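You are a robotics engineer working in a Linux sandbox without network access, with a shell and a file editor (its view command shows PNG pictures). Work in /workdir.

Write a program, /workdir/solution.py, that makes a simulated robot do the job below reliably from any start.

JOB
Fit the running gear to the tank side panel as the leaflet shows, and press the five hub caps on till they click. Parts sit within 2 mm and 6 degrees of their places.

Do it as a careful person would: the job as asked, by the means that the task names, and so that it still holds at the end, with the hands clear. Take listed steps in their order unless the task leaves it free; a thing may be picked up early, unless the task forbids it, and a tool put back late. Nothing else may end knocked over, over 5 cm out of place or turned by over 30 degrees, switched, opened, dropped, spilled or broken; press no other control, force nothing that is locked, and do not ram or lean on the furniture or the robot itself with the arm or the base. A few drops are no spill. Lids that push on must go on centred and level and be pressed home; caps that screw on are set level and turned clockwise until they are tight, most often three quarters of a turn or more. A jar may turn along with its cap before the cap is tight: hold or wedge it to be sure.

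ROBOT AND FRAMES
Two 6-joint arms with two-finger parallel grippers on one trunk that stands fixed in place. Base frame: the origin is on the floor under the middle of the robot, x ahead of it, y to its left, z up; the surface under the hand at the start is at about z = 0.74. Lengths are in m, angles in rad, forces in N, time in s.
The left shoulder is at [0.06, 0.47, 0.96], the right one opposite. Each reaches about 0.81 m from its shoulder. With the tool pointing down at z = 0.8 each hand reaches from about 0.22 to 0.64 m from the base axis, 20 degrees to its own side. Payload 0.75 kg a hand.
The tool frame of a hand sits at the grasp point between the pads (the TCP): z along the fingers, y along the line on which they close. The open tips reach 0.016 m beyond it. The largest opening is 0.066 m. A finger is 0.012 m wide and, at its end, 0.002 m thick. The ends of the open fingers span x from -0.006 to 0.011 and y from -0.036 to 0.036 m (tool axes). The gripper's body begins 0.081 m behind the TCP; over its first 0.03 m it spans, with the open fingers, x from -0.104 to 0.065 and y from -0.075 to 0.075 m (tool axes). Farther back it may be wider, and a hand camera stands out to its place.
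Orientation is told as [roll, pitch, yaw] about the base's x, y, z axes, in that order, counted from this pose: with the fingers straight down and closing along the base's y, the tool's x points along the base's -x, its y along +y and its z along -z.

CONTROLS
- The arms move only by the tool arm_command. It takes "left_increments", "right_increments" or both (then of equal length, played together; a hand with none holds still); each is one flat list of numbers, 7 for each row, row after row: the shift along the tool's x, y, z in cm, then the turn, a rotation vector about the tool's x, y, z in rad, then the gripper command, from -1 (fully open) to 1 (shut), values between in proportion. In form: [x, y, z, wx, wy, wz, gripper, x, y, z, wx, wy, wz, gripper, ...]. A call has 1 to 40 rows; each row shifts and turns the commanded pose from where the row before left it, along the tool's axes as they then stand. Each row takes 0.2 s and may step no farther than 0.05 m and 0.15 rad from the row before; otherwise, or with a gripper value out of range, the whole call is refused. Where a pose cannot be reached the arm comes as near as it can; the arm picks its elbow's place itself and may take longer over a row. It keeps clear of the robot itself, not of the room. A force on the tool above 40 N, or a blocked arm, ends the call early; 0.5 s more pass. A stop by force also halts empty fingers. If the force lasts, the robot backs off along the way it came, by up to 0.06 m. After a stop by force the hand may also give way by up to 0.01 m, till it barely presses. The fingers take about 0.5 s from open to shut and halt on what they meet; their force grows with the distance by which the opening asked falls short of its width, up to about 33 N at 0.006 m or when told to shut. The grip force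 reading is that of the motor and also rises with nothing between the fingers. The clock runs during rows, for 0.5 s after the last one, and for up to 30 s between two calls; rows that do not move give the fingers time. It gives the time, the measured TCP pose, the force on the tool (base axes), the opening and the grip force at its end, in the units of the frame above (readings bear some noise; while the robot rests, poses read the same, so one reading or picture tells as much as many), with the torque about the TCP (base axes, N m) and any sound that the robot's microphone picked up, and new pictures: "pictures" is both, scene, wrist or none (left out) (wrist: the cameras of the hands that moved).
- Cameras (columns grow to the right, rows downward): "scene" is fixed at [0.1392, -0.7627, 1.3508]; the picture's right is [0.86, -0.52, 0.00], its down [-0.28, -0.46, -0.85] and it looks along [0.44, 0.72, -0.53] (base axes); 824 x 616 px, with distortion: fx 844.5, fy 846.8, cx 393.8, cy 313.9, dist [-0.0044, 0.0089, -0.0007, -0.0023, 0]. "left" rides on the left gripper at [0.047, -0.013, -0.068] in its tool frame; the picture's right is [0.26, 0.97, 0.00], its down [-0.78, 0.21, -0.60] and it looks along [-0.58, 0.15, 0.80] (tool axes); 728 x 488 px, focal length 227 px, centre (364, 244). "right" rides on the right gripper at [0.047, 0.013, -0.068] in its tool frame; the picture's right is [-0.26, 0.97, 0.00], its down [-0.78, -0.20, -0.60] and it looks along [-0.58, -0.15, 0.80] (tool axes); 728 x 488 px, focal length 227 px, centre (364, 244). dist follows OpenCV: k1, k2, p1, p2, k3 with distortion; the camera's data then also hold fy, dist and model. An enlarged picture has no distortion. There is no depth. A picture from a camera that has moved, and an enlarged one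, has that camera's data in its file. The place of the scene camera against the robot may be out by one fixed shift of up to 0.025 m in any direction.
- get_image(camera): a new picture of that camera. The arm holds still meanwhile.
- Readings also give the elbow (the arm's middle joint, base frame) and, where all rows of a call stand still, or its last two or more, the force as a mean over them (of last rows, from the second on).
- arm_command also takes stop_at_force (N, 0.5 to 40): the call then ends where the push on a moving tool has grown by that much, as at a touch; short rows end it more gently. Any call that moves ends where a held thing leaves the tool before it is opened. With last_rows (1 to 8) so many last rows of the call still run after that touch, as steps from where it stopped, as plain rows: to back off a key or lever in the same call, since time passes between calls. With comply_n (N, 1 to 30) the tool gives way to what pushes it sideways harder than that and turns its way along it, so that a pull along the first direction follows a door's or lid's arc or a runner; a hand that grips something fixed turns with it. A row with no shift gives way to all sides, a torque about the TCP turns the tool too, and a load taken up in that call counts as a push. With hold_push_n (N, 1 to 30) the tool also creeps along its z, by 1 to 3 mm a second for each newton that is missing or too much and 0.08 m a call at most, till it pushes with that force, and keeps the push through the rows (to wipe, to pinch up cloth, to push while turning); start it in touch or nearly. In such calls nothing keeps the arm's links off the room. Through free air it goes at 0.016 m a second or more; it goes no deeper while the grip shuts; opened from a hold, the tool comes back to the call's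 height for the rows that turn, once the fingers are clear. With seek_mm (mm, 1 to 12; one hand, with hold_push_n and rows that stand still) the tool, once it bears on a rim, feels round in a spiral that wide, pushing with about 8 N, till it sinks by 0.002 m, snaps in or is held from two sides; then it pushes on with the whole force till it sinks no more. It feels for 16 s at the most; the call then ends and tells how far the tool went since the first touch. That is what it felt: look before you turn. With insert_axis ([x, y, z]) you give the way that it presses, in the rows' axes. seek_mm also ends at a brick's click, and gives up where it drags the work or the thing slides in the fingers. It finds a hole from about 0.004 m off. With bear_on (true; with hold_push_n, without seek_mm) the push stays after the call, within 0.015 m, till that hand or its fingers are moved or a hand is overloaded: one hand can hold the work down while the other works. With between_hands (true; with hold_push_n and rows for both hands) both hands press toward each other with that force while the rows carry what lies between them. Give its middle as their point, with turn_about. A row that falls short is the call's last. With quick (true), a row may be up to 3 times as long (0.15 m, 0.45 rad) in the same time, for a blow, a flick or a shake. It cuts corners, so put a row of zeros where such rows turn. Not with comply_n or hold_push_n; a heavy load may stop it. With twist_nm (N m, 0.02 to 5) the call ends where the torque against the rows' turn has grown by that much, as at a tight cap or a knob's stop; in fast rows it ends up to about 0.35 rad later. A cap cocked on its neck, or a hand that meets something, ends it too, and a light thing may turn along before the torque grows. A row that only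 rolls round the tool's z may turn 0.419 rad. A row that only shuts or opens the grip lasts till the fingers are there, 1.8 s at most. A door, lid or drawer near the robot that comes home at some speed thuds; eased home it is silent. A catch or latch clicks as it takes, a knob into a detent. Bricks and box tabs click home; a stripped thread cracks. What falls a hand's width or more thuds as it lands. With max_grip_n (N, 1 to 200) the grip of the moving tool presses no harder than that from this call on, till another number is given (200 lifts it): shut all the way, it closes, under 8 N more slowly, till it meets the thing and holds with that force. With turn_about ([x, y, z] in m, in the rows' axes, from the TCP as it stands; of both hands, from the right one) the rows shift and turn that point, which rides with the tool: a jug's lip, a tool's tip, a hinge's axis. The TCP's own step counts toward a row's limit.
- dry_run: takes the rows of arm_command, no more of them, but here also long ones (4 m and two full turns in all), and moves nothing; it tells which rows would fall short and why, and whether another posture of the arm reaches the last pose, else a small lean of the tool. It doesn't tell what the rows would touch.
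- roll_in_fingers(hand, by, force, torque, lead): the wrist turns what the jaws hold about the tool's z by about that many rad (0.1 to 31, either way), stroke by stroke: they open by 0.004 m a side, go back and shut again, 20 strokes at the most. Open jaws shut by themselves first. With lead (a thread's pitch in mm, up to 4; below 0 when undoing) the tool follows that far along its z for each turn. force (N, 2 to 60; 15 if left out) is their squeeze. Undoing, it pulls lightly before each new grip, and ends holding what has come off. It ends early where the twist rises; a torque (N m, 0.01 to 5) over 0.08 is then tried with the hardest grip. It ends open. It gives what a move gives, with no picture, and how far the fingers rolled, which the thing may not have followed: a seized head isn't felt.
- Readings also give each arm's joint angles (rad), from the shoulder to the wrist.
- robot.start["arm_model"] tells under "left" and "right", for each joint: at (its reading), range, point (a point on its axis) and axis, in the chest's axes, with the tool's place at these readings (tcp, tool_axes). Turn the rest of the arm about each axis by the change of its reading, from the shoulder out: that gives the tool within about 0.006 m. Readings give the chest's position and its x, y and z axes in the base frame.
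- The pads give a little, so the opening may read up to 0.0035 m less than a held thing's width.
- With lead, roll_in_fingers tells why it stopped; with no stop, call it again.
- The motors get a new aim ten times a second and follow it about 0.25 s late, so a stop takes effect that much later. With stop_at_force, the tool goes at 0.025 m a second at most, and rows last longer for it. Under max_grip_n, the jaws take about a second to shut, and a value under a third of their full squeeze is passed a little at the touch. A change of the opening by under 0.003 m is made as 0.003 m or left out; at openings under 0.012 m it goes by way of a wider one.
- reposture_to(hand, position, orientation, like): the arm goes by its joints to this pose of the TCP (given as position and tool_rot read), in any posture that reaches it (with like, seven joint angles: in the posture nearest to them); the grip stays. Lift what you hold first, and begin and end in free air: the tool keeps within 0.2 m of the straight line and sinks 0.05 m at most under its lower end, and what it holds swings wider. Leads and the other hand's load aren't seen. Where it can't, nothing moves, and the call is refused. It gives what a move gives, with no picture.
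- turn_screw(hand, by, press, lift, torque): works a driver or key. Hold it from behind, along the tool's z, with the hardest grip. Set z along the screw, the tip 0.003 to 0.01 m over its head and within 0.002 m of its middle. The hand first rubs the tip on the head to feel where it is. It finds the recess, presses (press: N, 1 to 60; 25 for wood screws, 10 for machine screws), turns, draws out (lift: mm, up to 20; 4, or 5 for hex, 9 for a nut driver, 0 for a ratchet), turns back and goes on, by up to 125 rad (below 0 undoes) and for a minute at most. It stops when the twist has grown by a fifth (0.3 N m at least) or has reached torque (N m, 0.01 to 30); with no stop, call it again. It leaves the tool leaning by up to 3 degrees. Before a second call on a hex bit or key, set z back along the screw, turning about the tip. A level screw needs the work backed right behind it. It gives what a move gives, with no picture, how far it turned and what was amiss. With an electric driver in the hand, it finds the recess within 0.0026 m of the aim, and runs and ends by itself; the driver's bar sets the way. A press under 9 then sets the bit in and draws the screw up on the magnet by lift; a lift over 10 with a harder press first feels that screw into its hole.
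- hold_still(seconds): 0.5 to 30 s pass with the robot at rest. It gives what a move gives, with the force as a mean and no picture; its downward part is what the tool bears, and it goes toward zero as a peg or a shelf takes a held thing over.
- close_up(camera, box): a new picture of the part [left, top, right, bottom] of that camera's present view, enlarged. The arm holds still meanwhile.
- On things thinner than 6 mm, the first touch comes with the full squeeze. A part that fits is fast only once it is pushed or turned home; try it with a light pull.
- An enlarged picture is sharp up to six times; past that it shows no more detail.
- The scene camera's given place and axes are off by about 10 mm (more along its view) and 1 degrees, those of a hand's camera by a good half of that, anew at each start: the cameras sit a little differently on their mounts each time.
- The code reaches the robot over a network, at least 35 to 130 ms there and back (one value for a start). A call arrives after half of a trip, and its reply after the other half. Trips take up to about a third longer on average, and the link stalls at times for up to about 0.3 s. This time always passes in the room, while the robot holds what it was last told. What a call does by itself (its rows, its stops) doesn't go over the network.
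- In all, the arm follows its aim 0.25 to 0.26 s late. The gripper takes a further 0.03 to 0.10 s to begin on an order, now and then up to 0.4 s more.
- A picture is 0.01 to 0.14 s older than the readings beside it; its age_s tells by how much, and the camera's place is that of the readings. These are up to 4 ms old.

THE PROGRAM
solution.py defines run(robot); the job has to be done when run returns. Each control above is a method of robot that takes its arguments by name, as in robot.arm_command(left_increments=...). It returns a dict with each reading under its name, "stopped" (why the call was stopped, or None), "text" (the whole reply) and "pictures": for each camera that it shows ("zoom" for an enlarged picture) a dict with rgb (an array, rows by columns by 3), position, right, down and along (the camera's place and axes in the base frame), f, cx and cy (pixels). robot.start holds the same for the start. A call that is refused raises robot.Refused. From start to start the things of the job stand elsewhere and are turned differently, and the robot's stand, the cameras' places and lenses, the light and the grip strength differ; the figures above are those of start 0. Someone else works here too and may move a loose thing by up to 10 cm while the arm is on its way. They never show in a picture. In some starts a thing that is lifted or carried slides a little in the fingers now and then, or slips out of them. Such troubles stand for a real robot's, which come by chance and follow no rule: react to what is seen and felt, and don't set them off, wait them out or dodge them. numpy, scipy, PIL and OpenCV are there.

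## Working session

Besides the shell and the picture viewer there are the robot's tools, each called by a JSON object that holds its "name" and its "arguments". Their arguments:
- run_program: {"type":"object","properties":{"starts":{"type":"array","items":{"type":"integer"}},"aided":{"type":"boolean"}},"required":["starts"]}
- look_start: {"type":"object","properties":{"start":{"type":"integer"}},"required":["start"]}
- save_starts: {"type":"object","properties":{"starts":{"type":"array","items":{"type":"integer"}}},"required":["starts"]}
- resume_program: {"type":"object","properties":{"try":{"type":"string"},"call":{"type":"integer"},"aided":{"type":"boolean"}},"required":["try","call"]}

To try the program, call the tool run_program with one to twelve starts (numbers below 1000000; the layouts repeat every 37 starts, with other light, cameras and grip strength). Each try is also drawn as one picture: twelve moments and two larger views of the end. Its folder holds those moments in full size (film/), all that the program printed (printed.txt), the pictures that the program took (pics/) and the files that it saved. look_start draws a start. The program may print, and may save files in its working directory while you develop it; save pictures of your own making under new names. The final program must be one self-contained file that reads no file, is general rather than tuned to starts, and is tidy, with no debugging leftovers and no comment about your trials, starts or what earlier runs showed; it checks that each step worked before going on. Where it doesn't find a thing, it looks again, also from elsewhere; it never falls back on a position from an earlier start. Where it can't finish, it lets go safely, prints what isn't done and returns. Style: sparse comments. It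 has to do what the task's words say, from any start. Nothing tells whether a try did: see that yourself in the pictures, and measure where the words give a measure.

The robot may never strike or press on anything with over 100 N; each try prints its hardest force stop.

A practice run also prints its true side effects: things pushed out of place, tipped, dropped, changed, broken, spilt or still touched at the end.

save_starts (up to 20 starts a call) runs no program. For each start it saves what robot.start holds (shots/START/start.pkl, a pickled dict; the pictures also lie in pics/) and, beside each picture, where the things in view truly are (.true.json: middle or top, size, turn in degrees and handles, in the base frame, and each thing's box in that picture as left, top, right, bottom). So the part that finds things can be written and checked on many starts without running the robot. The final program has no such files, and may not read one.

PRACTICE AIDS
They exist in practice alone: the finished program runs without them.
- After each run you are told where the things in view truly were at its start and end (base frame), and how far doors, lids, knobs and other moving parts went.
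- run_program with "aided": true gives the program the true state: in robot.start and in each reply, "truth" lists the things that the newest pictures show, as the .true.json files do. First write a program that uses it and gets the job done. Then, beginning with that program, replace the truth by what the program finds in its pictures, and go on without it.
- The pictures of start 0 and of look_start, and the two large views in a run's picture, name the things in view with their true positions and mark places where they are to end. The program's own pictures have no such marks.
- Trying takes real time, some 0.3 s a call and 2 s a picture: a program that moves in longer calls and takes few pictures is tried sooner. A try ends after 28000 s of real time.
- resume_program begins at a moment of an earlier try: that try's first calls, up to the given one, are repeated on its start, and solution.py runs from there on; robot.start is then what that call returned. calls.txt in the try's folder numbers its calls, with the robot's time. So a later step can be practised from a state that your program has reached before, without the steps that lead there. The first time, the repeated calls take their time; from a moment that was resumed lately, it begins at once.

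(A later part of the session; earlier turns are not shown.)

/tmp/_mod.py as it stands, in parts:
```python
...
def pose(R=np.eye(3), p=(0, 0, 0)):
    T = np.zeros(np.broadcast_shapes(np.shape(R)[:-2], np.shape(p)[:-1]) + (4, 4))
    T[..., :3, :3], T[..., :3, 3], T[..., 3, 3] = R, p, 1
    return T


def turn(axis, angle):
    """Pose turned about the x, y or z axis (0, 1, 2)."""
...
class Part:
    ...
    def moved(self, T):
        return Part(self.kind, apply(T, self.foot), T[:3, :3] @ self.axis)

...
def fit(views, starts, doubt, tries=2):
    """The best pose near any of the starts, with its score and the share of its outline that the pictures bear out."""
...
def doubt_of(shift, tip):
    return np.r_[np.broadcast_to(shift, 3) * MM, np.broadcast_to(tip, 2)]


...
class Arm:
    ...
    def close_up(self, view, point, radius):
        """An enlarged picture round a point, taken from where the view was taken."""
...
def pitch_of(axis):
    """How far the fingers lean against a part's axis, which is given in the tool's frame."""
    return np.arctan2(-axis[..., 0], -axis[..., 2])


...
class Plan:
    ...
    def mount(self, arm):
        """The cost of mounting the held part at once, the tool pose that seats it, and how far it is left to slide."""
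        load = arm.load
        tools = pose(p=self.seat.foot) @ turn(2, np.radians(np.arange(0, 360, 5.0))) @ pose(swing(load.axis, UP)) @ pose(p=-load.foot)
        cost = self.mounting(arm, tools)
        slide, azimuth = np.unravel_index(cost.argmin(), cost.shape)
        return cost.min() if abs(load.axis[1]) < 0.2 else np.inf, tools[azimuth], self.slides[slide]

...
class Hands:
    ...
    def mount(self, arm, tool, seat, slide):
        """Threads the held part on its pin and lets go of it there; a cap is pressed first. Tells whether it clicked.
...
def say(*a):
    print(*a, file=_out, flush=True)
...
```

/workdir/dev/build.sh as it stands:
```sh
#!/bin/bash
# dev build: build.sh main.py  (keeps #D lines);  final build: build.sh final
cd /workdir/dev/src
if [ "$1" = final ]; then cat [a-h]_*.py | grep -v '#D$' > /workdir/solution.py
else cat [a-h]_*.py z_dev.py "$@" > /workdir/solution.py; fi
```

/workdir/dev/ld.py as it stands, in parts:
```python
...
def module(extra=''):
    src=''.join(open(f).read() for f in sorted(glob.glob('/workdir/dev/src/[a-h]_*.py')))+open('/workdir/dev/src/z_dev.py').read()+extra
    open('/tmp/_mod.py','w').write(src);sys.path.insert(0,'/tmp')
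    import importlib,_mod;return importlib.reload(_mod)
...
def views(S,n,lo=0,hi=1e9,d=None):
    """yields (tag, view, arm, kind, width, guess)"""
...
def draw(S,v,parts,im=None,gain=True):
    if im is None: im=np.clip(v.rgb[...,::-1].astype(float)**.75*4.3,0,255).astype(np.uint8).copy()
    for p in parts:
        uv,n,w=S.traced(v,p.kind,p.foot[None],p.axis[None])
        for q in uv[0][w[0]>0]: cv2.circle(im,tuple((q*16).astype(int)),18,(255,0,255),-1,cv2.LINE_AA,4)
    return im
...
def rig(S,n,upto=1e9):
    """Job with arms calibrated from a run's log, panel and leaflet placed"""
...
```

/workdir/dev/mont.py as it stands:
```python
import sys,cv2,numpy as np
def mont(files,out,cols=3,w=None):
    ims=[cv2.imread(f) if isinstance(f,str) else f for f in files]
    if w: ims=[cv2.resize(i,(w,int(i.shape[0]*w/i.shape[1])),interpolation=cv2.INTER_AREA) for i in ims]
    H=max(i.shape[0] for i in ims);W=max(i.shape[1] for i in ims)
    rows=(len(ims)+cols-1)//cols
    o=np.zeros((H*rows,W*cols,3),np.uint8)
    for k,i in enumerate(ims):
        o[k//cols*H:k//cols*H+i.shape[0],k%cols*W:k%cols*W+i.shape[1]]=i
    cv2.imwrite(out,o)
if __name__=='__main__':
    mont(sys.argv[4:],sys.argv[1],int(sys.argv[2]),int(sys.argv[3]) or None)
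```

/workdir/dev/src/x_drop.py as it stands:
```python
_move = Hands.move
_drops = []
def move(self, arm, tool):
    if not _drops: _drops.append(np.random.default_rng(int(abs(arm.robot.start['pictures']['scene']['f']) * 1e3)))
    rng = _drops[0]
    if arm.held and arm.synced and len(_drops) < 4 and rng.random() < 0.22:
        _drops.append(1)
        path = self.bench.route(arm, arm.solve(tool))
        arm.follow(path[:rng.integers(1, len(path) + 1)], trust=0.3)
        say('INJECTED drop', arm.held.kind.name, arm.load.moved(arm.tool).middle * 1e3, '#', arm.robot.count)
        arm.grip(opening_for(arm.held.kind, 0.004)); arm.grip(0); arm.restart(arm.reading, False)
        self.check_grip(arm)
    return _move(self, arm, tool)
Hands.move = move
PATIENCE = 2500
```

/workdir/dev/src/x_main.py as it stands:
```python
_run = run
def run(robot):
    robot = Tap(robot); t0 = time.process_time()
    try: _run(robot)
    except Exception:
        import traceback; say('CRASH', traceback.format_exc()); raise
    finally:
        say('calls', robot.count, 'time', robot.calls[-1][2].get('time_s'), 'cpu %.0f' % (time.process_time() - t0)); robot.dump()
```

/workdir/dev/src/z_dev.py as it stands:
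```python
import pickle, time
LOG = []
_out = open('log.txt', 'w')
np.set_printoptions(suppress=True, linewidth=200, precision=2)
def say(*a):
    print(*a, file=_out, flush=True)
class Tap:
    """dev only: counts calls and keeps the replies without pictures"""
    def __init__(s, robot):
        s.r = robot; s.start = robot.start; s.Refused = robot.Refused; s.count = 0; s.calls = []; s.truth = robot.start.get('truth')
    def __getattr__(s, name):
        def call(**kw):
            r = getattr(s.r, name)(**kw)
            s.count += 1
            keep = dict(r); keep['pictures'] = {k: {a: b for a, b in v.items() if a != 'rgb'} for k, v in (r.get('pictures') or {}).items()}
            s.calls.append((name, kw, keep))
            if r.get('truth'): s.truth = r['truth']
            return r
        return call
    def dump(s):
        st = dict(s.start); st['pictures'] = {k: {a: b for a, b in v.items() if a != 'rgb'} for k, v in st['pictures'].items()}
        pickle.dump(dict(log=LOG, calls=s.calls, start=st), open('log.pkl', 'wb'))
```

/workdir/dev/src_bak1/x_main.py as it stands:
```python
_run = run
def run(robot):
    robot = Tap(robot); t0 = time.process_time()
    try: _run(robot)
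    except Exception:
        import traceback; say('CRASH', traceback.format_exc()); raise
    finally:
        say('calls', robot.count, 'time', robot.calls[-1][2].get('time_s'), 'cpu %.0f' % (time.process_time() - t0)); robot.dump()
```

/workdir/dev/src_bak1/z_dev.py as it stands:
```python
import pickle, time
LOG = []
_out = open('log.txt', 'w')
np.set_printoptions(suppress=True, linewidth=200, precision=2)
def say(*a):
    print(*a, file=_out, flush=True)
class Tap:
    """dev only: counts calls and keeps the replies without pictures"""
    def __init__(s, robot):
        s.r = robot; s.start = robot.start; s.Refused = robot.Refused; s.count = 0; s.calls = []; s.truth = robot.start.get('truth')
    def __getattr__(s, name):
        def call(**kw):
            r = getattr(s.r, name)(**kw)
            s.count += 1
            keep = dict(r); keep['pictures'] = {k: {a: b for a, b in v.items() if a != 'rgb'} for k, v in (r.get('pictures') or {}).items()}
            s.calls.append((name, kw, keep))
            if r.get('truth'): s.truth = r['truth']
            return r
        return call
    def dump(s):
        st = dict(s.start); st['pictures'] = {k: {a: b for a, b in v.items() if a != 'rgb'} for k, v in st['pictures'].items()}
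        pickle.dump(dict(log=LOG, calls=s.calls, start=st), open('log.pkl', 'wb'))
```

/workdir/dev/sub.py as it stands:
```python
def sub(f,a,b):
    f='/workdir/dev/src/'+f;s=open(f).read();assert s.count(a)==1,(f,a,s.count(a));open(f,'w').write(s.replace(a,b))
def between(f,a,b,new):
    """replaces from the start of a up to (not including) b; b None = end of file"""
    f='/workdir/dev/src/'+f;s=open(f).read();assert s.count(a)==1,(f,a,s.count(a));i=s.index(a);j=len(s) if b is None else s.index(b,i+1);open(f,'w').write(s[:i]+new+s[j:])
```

```bash
cd /workdir/dev; cat > t50.py <<'E'
from ld import *
import time
S=module();np.set_printoptions(precision=2,suppress=True,linewidth=170);S.say=print
KN={k.name:k for k in(S.COVER,S.DRIVE,S.IDLER,S.RUBBER,S.STEEL,S.CAP)}
n='029_start112';job,d=rig(S,n,400);ims=[]
for k in (434,437,440,449,462,483):
    z=views(S,n,k,k,d)[1][0];arm=[a for a in job.hands.arms if a.name==z.arm][0]
    e=[e for e in d['log'] if e[0]=='load' and e[-1]==k][0]
    load=S.Part(KN[e[2]],e[3],e[4]).moved(arm.mount@np.linalg.inv(z.T));z.T=arm.mount
    starts=[load.moved(S.pose(p=load.middle)@S.turn(1,a)@S.pose(p=-load.middle)) for a in (0,-.3,.3)]
    for dy,tries in ((.6,3),(.6,12),(.3,12)):
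        t=time.time();s=S.fit([z],starts,S.doubt_of((3,dy,3),(.2,.03)),tries)
        print(k,tries,'slid %.3f %.2f'%s[1:],s.part.middle*1e3,'%.1f %.1f'%(np.degrees(S.pitch_of(s.part.axis)),np.degrees(s.part.axis[1])),'%.1fs'%(time.time()-t))
        if tries==12 and dy==.6: ims.append(draw(S,z,[s.part])[60:400,190:540])
mont(ims,'/tmp/m.png',3,520)
E
python3 t50.py
```

```text
434 3 slid 0.160 0.48 [ 2.53 -0.29 12.27] 14.4 0.9 1.3s
434 12 slid 0.164 0.55 [ 2.6  -0.32 12.17] 13.7 0.9 4.4s
434 12 slid 0.159 0.49 [ 2.45 -0.22 12.47] 13.6 0.8 4.3s
437 3 slid 0.101 0.35 [ 2.59 -0.05 14.98] 14.8 1.1 1.3s
437 12 slid 0.102 0.36 [ 2.64 -0.09 14.89] 14.7 1.2 4.3s
437 12 slid 0.102 0.36 [ 2.6  -0.08 14.97] 14.7 0.9 4.1s
440 3 slid 0.090 0.35 [ 2.49  0.02 15.21] 14.7 0.8 1.1s
440 12 slid 0.090 0.34 [ 2.52  0.01 15.16] 14.6 0.8 4.1s
440 12 slid 0.092 0.35 [ 2.55 -0.01 15.11] 14.5 0.8 3.8s
449 3 slid 0.065 0.26 [ 1.82  0.34 11.83] 20.6 -0.8 1.1s
449 12 slid 0.078 0.29 [ 2.58  0.23 10.98] 15.2 -0.7 3.9s
449 12 slid 0.079 0.31 [ 2.91  0.19 10.56] 14.8 -1.0 4.0s
462 3 slid 0.126 0.58 [ 3.34 -0.44 13.72] 16.6 0.2 1.2s
462 12 slid 0.126 0.58 [ 3.34 -0.44 13.72] 16.6 0.2 4.5s
462 12 slid 0.126 0.58 [ 3.33 -0.44 13.73] 16.6 0.2 4.3s
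483 3 slid 0.093 0.67 [ 3.45 -0.48 13.56] 15.1 -0.4 1.3s
483 12 slid 0.094 0.36 [ 3.57  0.17 12.33] 29.2 -1.0 4.4s
483 12 slid 0.092 0.66 [ 3.46 -0.48 13.55] 15.1 -0.5 4.5s
```

View /tmp/m.png

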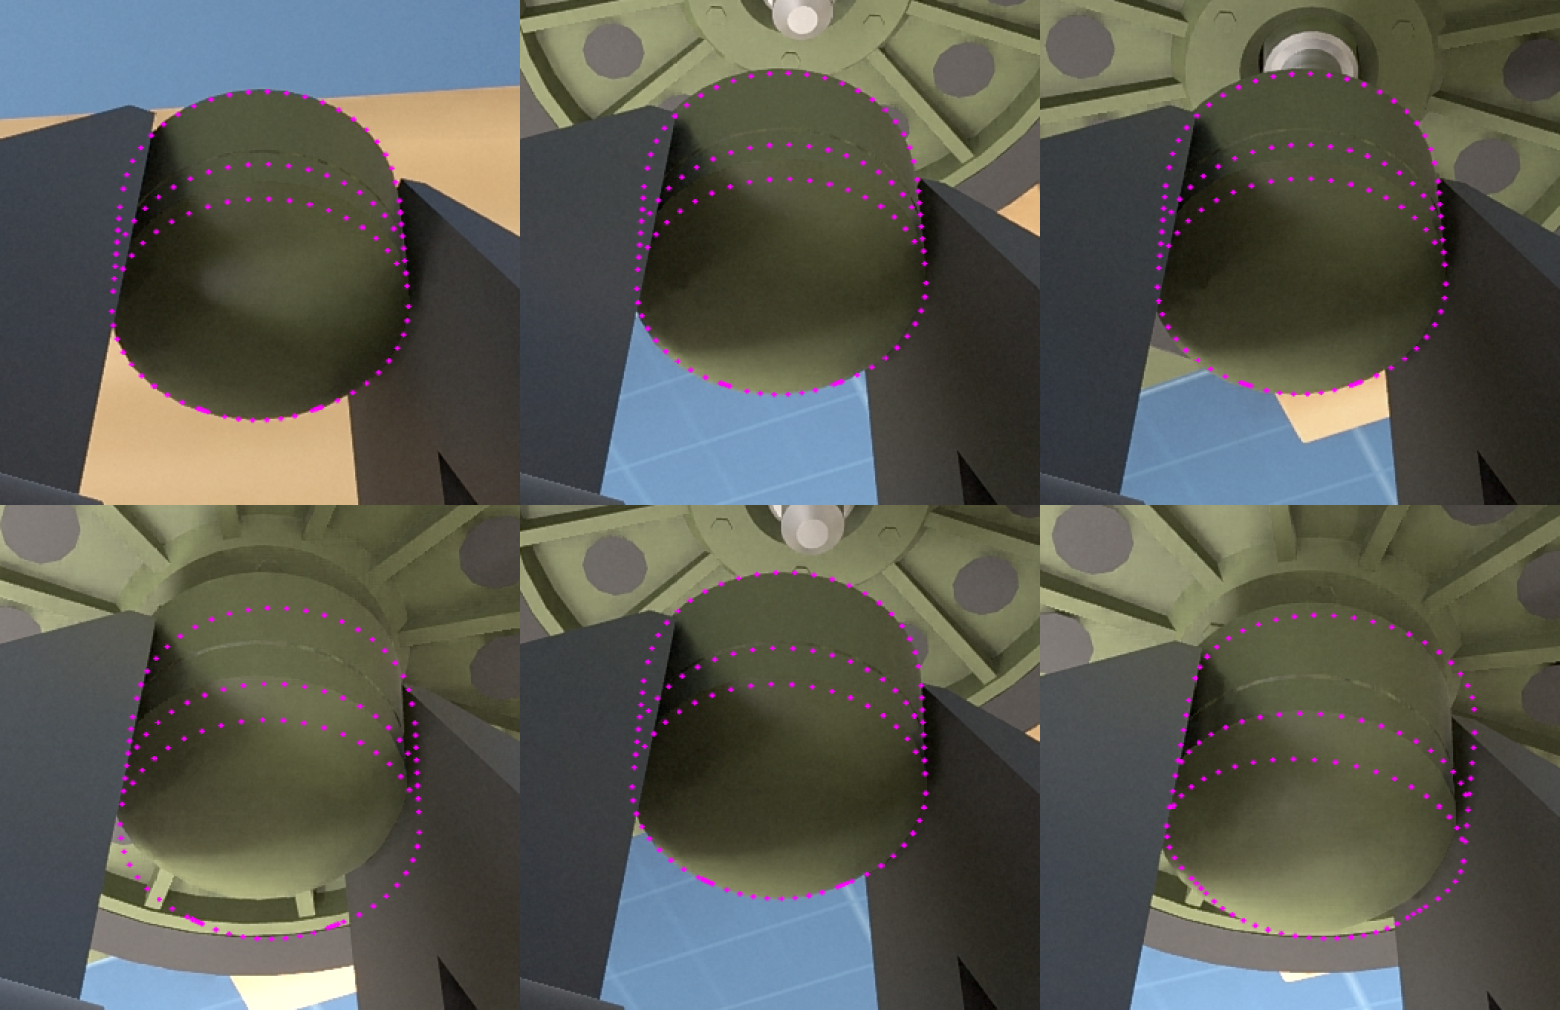

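```bash
cd /workdir/dev; python3 - <<'E'
from sub import *
between('g_hands.py',"        if found.share < 0.6:\n","        part = arm.held.moved(view.T)","""        sure = found.share > 0.5
        if found.share < 0.6:
            say('  kept %.3f %.2f' % found[1:])  #D
            starts = [load.moved(pose(p=load.middle) @ turn(1, angle) @ pose(p=-load.middle)) for angle in (0, -0.3, 0.3)]
            slid = fit([zoom], starts, doubt_of((3, 0.6, 3), (0.2, 0.03 if abs(load.axis[1]) < 0.2 else 0.3)), 3)
            if slid.share > found.share + 0.1 and (slid.share > 0.5 or free and slid.score > found.score + 0.05):
                found, sure = slid, True
        if sure:
            arm.held = found.part.moved(np.linalg.inv(arm.mount))
""")
E
ls -la ../runs/002_start1/pics | head -30; ls /workdir /workdir/*.png 2>/dev/null
```

```text
total 1716
drwxr-xr-x 2 agent agent   4096 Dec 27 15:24 .
drwxr-xr-x 3 agent agent   4096 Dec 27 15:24 ..
-rw-r--r-- 1 agent agent    197 Jan  1  1970 000_left.json
-rw-r--r-- 1 agent agent 522765 Jan  1  1970 000_left.png
-rw-r--r-- 1 agent agent    199 Jan  1  1970 000_right.json
-rw-r--r-- 1 agent agent 461881 Jan  1  1970 000_right.png
-rw-r--r-- 1 agent agent    279 Jan  1  1970 000_scene.json
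-rw-r--r-- 1 agent agent 749259 Jan  1  1970 000_scene.png
/workdir:
dev
pics
runs
shots
solution.py
start0
```

```bash
cd /workdir; ls pics | head -20; python3 - <<'E'
import glob,cv2,numpy as np
best=[]
for f in glob.glob('/workdir/runs/00[4-9]*/pics/*zoom*.png')+glob.glob('/workdir/runs/010*/pics/*zoom*.png'):
    im=cv2.imread(f);best.append(((im.min(2)>190).mean(),f))
print(sorted(best)[-6:])
E
```

```text
[(np.float64(0.21703296703296704), '/workdir/runs/008_start18/pics/151_zoom.png'), (np.float64(0.22628242658980363), '/workdir/runs/008_start18/pics/124_zoom.png'), (np.float64(0.2603416051161953), '/workdir/runs/008_start18/pics/127_zoom.png'), (np.float64(0.2660978877679697), '/workdir/runs/008_start18/pics/131_zoom.png'), (np.float64(0.2874791704197442), '/workdir/runs/008_start18/pics/141_zoom.png'), (np.float64(0.3006665465681859), '/workdir/runs/008_start18/pics/148_zoom.png')]
```

```bash
cd /workdir; cat > solution.py <<'E'
def run(robot):
    robot.close_up(camera='scene', box=BOX)
BOX=[0,0,1,1]
E
python3 - <<'E'
import cv2
im=cv2.imread('/workdir/runs/029_start111/pics/000_scene.png');print(im.shape);cv2.imwrite('/tmp/m.png',im)
E
```

```text
(616, 824, 3)
```

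View /tmp/m.png

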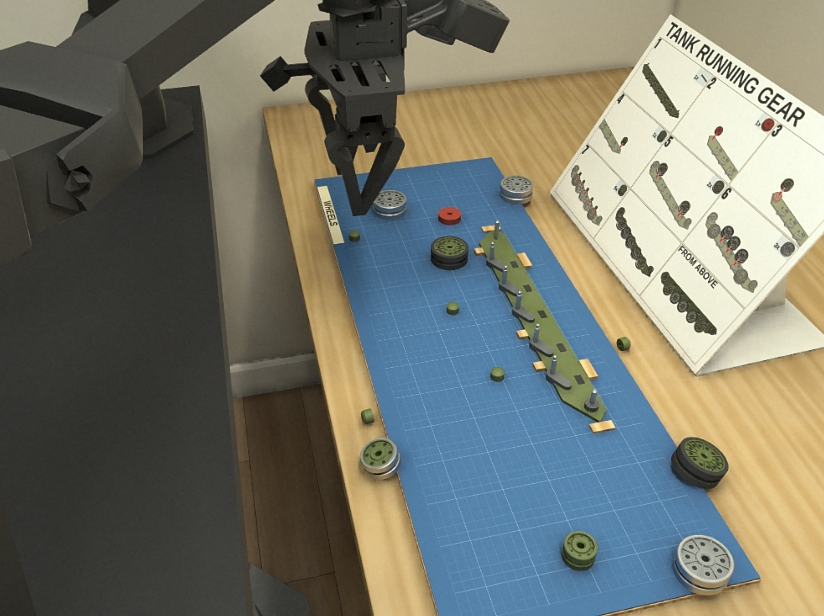

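```bash
cd /workdir/dev; ./build.sh x_main.py; cat > t51.py <<'E'
import glob,re,sys,pickle,numpy as np
np.set_printoptions(precision=1,suppress=True)
V=lambda s:np.array([float(x) for x in s.split()])
for run in sys.argv[1:]:
  rows=[]
  for r in sorted(glob.glob('/workdir/runs/%s_*'%run)):
    L=open(r+'/log.txt').read();d=pickle.load(open(r+'/log.pkl','rb'))
    F=[x[a+'_finger_force'] for n,k,x in d['calls'] for a in('left','right') if x.get(a+'_finger_force',0)>18]
    for blk in L.split('\nmount hub cap')[1:]:
        blk=blk.split('\npick')[0].split('push home')[0]
        if '  press' not in blk: continue
        q=V(re.findall(r'\[(.*?)\]',blk.split('\n')[0])[1]);ld=re.findall(r'  load \[(.*?)\] \[(.*?)\]',blk)[-1]
        rows.append((np.median(F),abs(q[0]),q[1],q[2],V(ld[1])[0],V(ld[0])[0],V(ld[0])[2],blk.count('  press'),'snap' in blk,V(re.findall(r'  in \[(.*?)\]',blk)[-1])[2]))
  R=np.array(rows,float);ok=R[:,8]>0
  print(run,'n',len(R),'first',(ok&(R[:,7]==1)).sum(),'second',(ok&(R[:,7]==2)).sum(),'failed',(~ok).sum())
  for nm,m in (('first',ok&(R[:,7]==1)),('second',ok&(R[:,7]==2)),('fail',~ok)): print('  ',nm,'grip waist lift elbow pitch x z .. depth',np.round(R[m].mean(0),2).tolist())
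  print('   fails',[np.round(x[[0,1,4,6]],1).tolist() for x in R[~ok]])
E
python3 t51.py 021 022 029
```

```text
021 n 59 first 0 second 48 failed 4
   first grip waist lift elbow pitch x z .. depth [nan, nan, nan, nan, nan, nan, nan, nan, nan, nan]
   second grip waist lift elbow pitch x z .. depth [30.0, 0.71, 1.14, 0.78, 13.73, 3.27, 12.67, 2.0, 1.0, -4.35]
   fail grip waist lift elbow pitch x z .. depth [30.98, 0.76, 1.12, 0.8, 12.0, 2.95, 12.23, 3.0, 0.0, -4.23]
   fails [[33.0, 0.7, 0.4, 12.9], [33.0, 0.8, 3.9, 10.7], [33.0, 0.9, 21.8, 13.2], [24.9, 0.7, 21.9, 12.1]]
022 n 50 first 40 second 2 failed 8
   first grip waist lift elbow pitch x z .. depth [29.19, 0.71, 1.12, 0.82, 11.44, 3.05, 12.7, 1.0, 1.0, -4.42]
   second grip waist lift elbow pitch x z .. depth [32.9, 0.7, 1.25, 0.62, 32.97, 4.72, 14.76, 2.0, 1.0, -3.89]
   fail grip waist lift elbow pitch x z .. depth [25.09, 0.66, 1.12, 0.8, 4.77, 2.34, 11.72, 2.0, 0.0, -3.63]
   fails [[33.0, 0.7, 8.5, 11.6], [28.9, 0.3, -0.5, 11.3], [28.9, 0.6, 9.8, 12.4], [22.0, 0.7, -0.1, 10.6], [22.0, 0.7, -0.1, 11.5], [22.0, 0.7, 3.7, 12.5], [22.0, 0.8, 12.7, 11.9], [22.0, 0.7, 4.1, 11.9]]
029 n 38 first 27 second 2 failed 9
   first grip waist lift elbow pitch x z .. depth [32.26, 0.7, 1.15, 0.75, 13.37, 3.03, 12.32, 1.0, 1.0, -4.38]
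   second grip waist lift elbow pitch x z .. depth [32.88, 0.85, 1.07, 0.97, -2.72, 1.6, 13.89, 2.0, 1.0, -4.25]
   fail grip waist lift elbow pitch x z .. depth [32.57, 0.72, 1.14, 0.81, 21.83, 3.36, 13.07, 2.0, 0.0, -3.61]
   fails [[33.0, 0.8, 17.3, 12.1], [30.9, 0.6, 2.9, 10.5], [32.9, 0.8, 30.9, 13.5], [32.9, 0.6, 15.2, 13.8], [32.9, 0.6, 41.2, 15.5], [32.9, 0.8, 30.8, 13.9], [32.9, 0.7, 27.1, 11.7], [32.0, 0.7, 0.0, 13.4], [32.8, 0.9, 31.1, 13.1]]/workdir/dev/t51.py:16: RuntimeWarning: Mean of empty slice.
  for nm,m in (('first',ok&(R[:,7]==1)),('second',ok&(R[:,7]==2)),('fail',~ok)): print('  ',nm,'grip waist lift elbow pitch x z .. depth',np.round(R[m].mean(0),2).tolist())
numpy/_core/_methods.py:136: RuntimeWarning: invalid value encountered in divide
  ret = um.true_divide(
```

```bash
cd /workdir/dev; ls; wc -l src/*; cat build.sh; ./build.sh final; python3 lint.py; wc -l ../solution.py
```

```text
base.py
build.sh
cat.sh
collect1.py
collect2.py
collect3.py
ev.py
fit.py
kin.py
lay.py
ld.py
lint.py
mont.py
mounts.pkl
sh.py
solution_014.py
src
src_bak1
sub.py
t1.py
t10.py
t11.py
t12.py
t13.py
t14.py
t15.py
t16.py
t16b.py
t16c.py
t17.py
t18.py
t19.py
t2.py
t20.py
t21.py
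t22.py
t23.py
t24.py
t25.py
t3.py
t30.py
t31.py
t32.py
t33.py
t34.py
t35.py
t36.py
t4.py
t40.py
t41.py
t42.py
t43.py
t44.py
t45.py
t46.py
t47.py
t48.py
t49.py
t5.py
t50.py
t51.py
t6.py
t7.py
t8.py
t9.py
tab.py
views.pkl
vis.py
   156 src/a_core.py
   188 src/b_grid.py
   230 src/c_shapes.py
   185 src/d_find.py
   207 src/e_arm.py
   270 src/f_bench.py
   259 src/g_hands.py
   342 src/h_job.py
    15 src/x_drop.py
     8 src/x_main.py
    14 src/x_probe.py
    34 src/x_test1.py
    50 src/x_test2.py
    56 src/x_test3.py
    22 src/z_dev.py
  2036 total
#!/bin/bash
# dev build: build.sh main.py  (keeps #D lines);  final build: build.sh final
cd /workdir/dev/src
if [ "$1" = final ]; then cat [a-h]_*.py | grep -v '#D$' > /workdir/solution.py
else cat [a-h]_*.py z_dev.py "$@" > /workdir/solution.py; fi
undefined self top
once: []
lines 1796 longest 139
1796 ../solution.py
```

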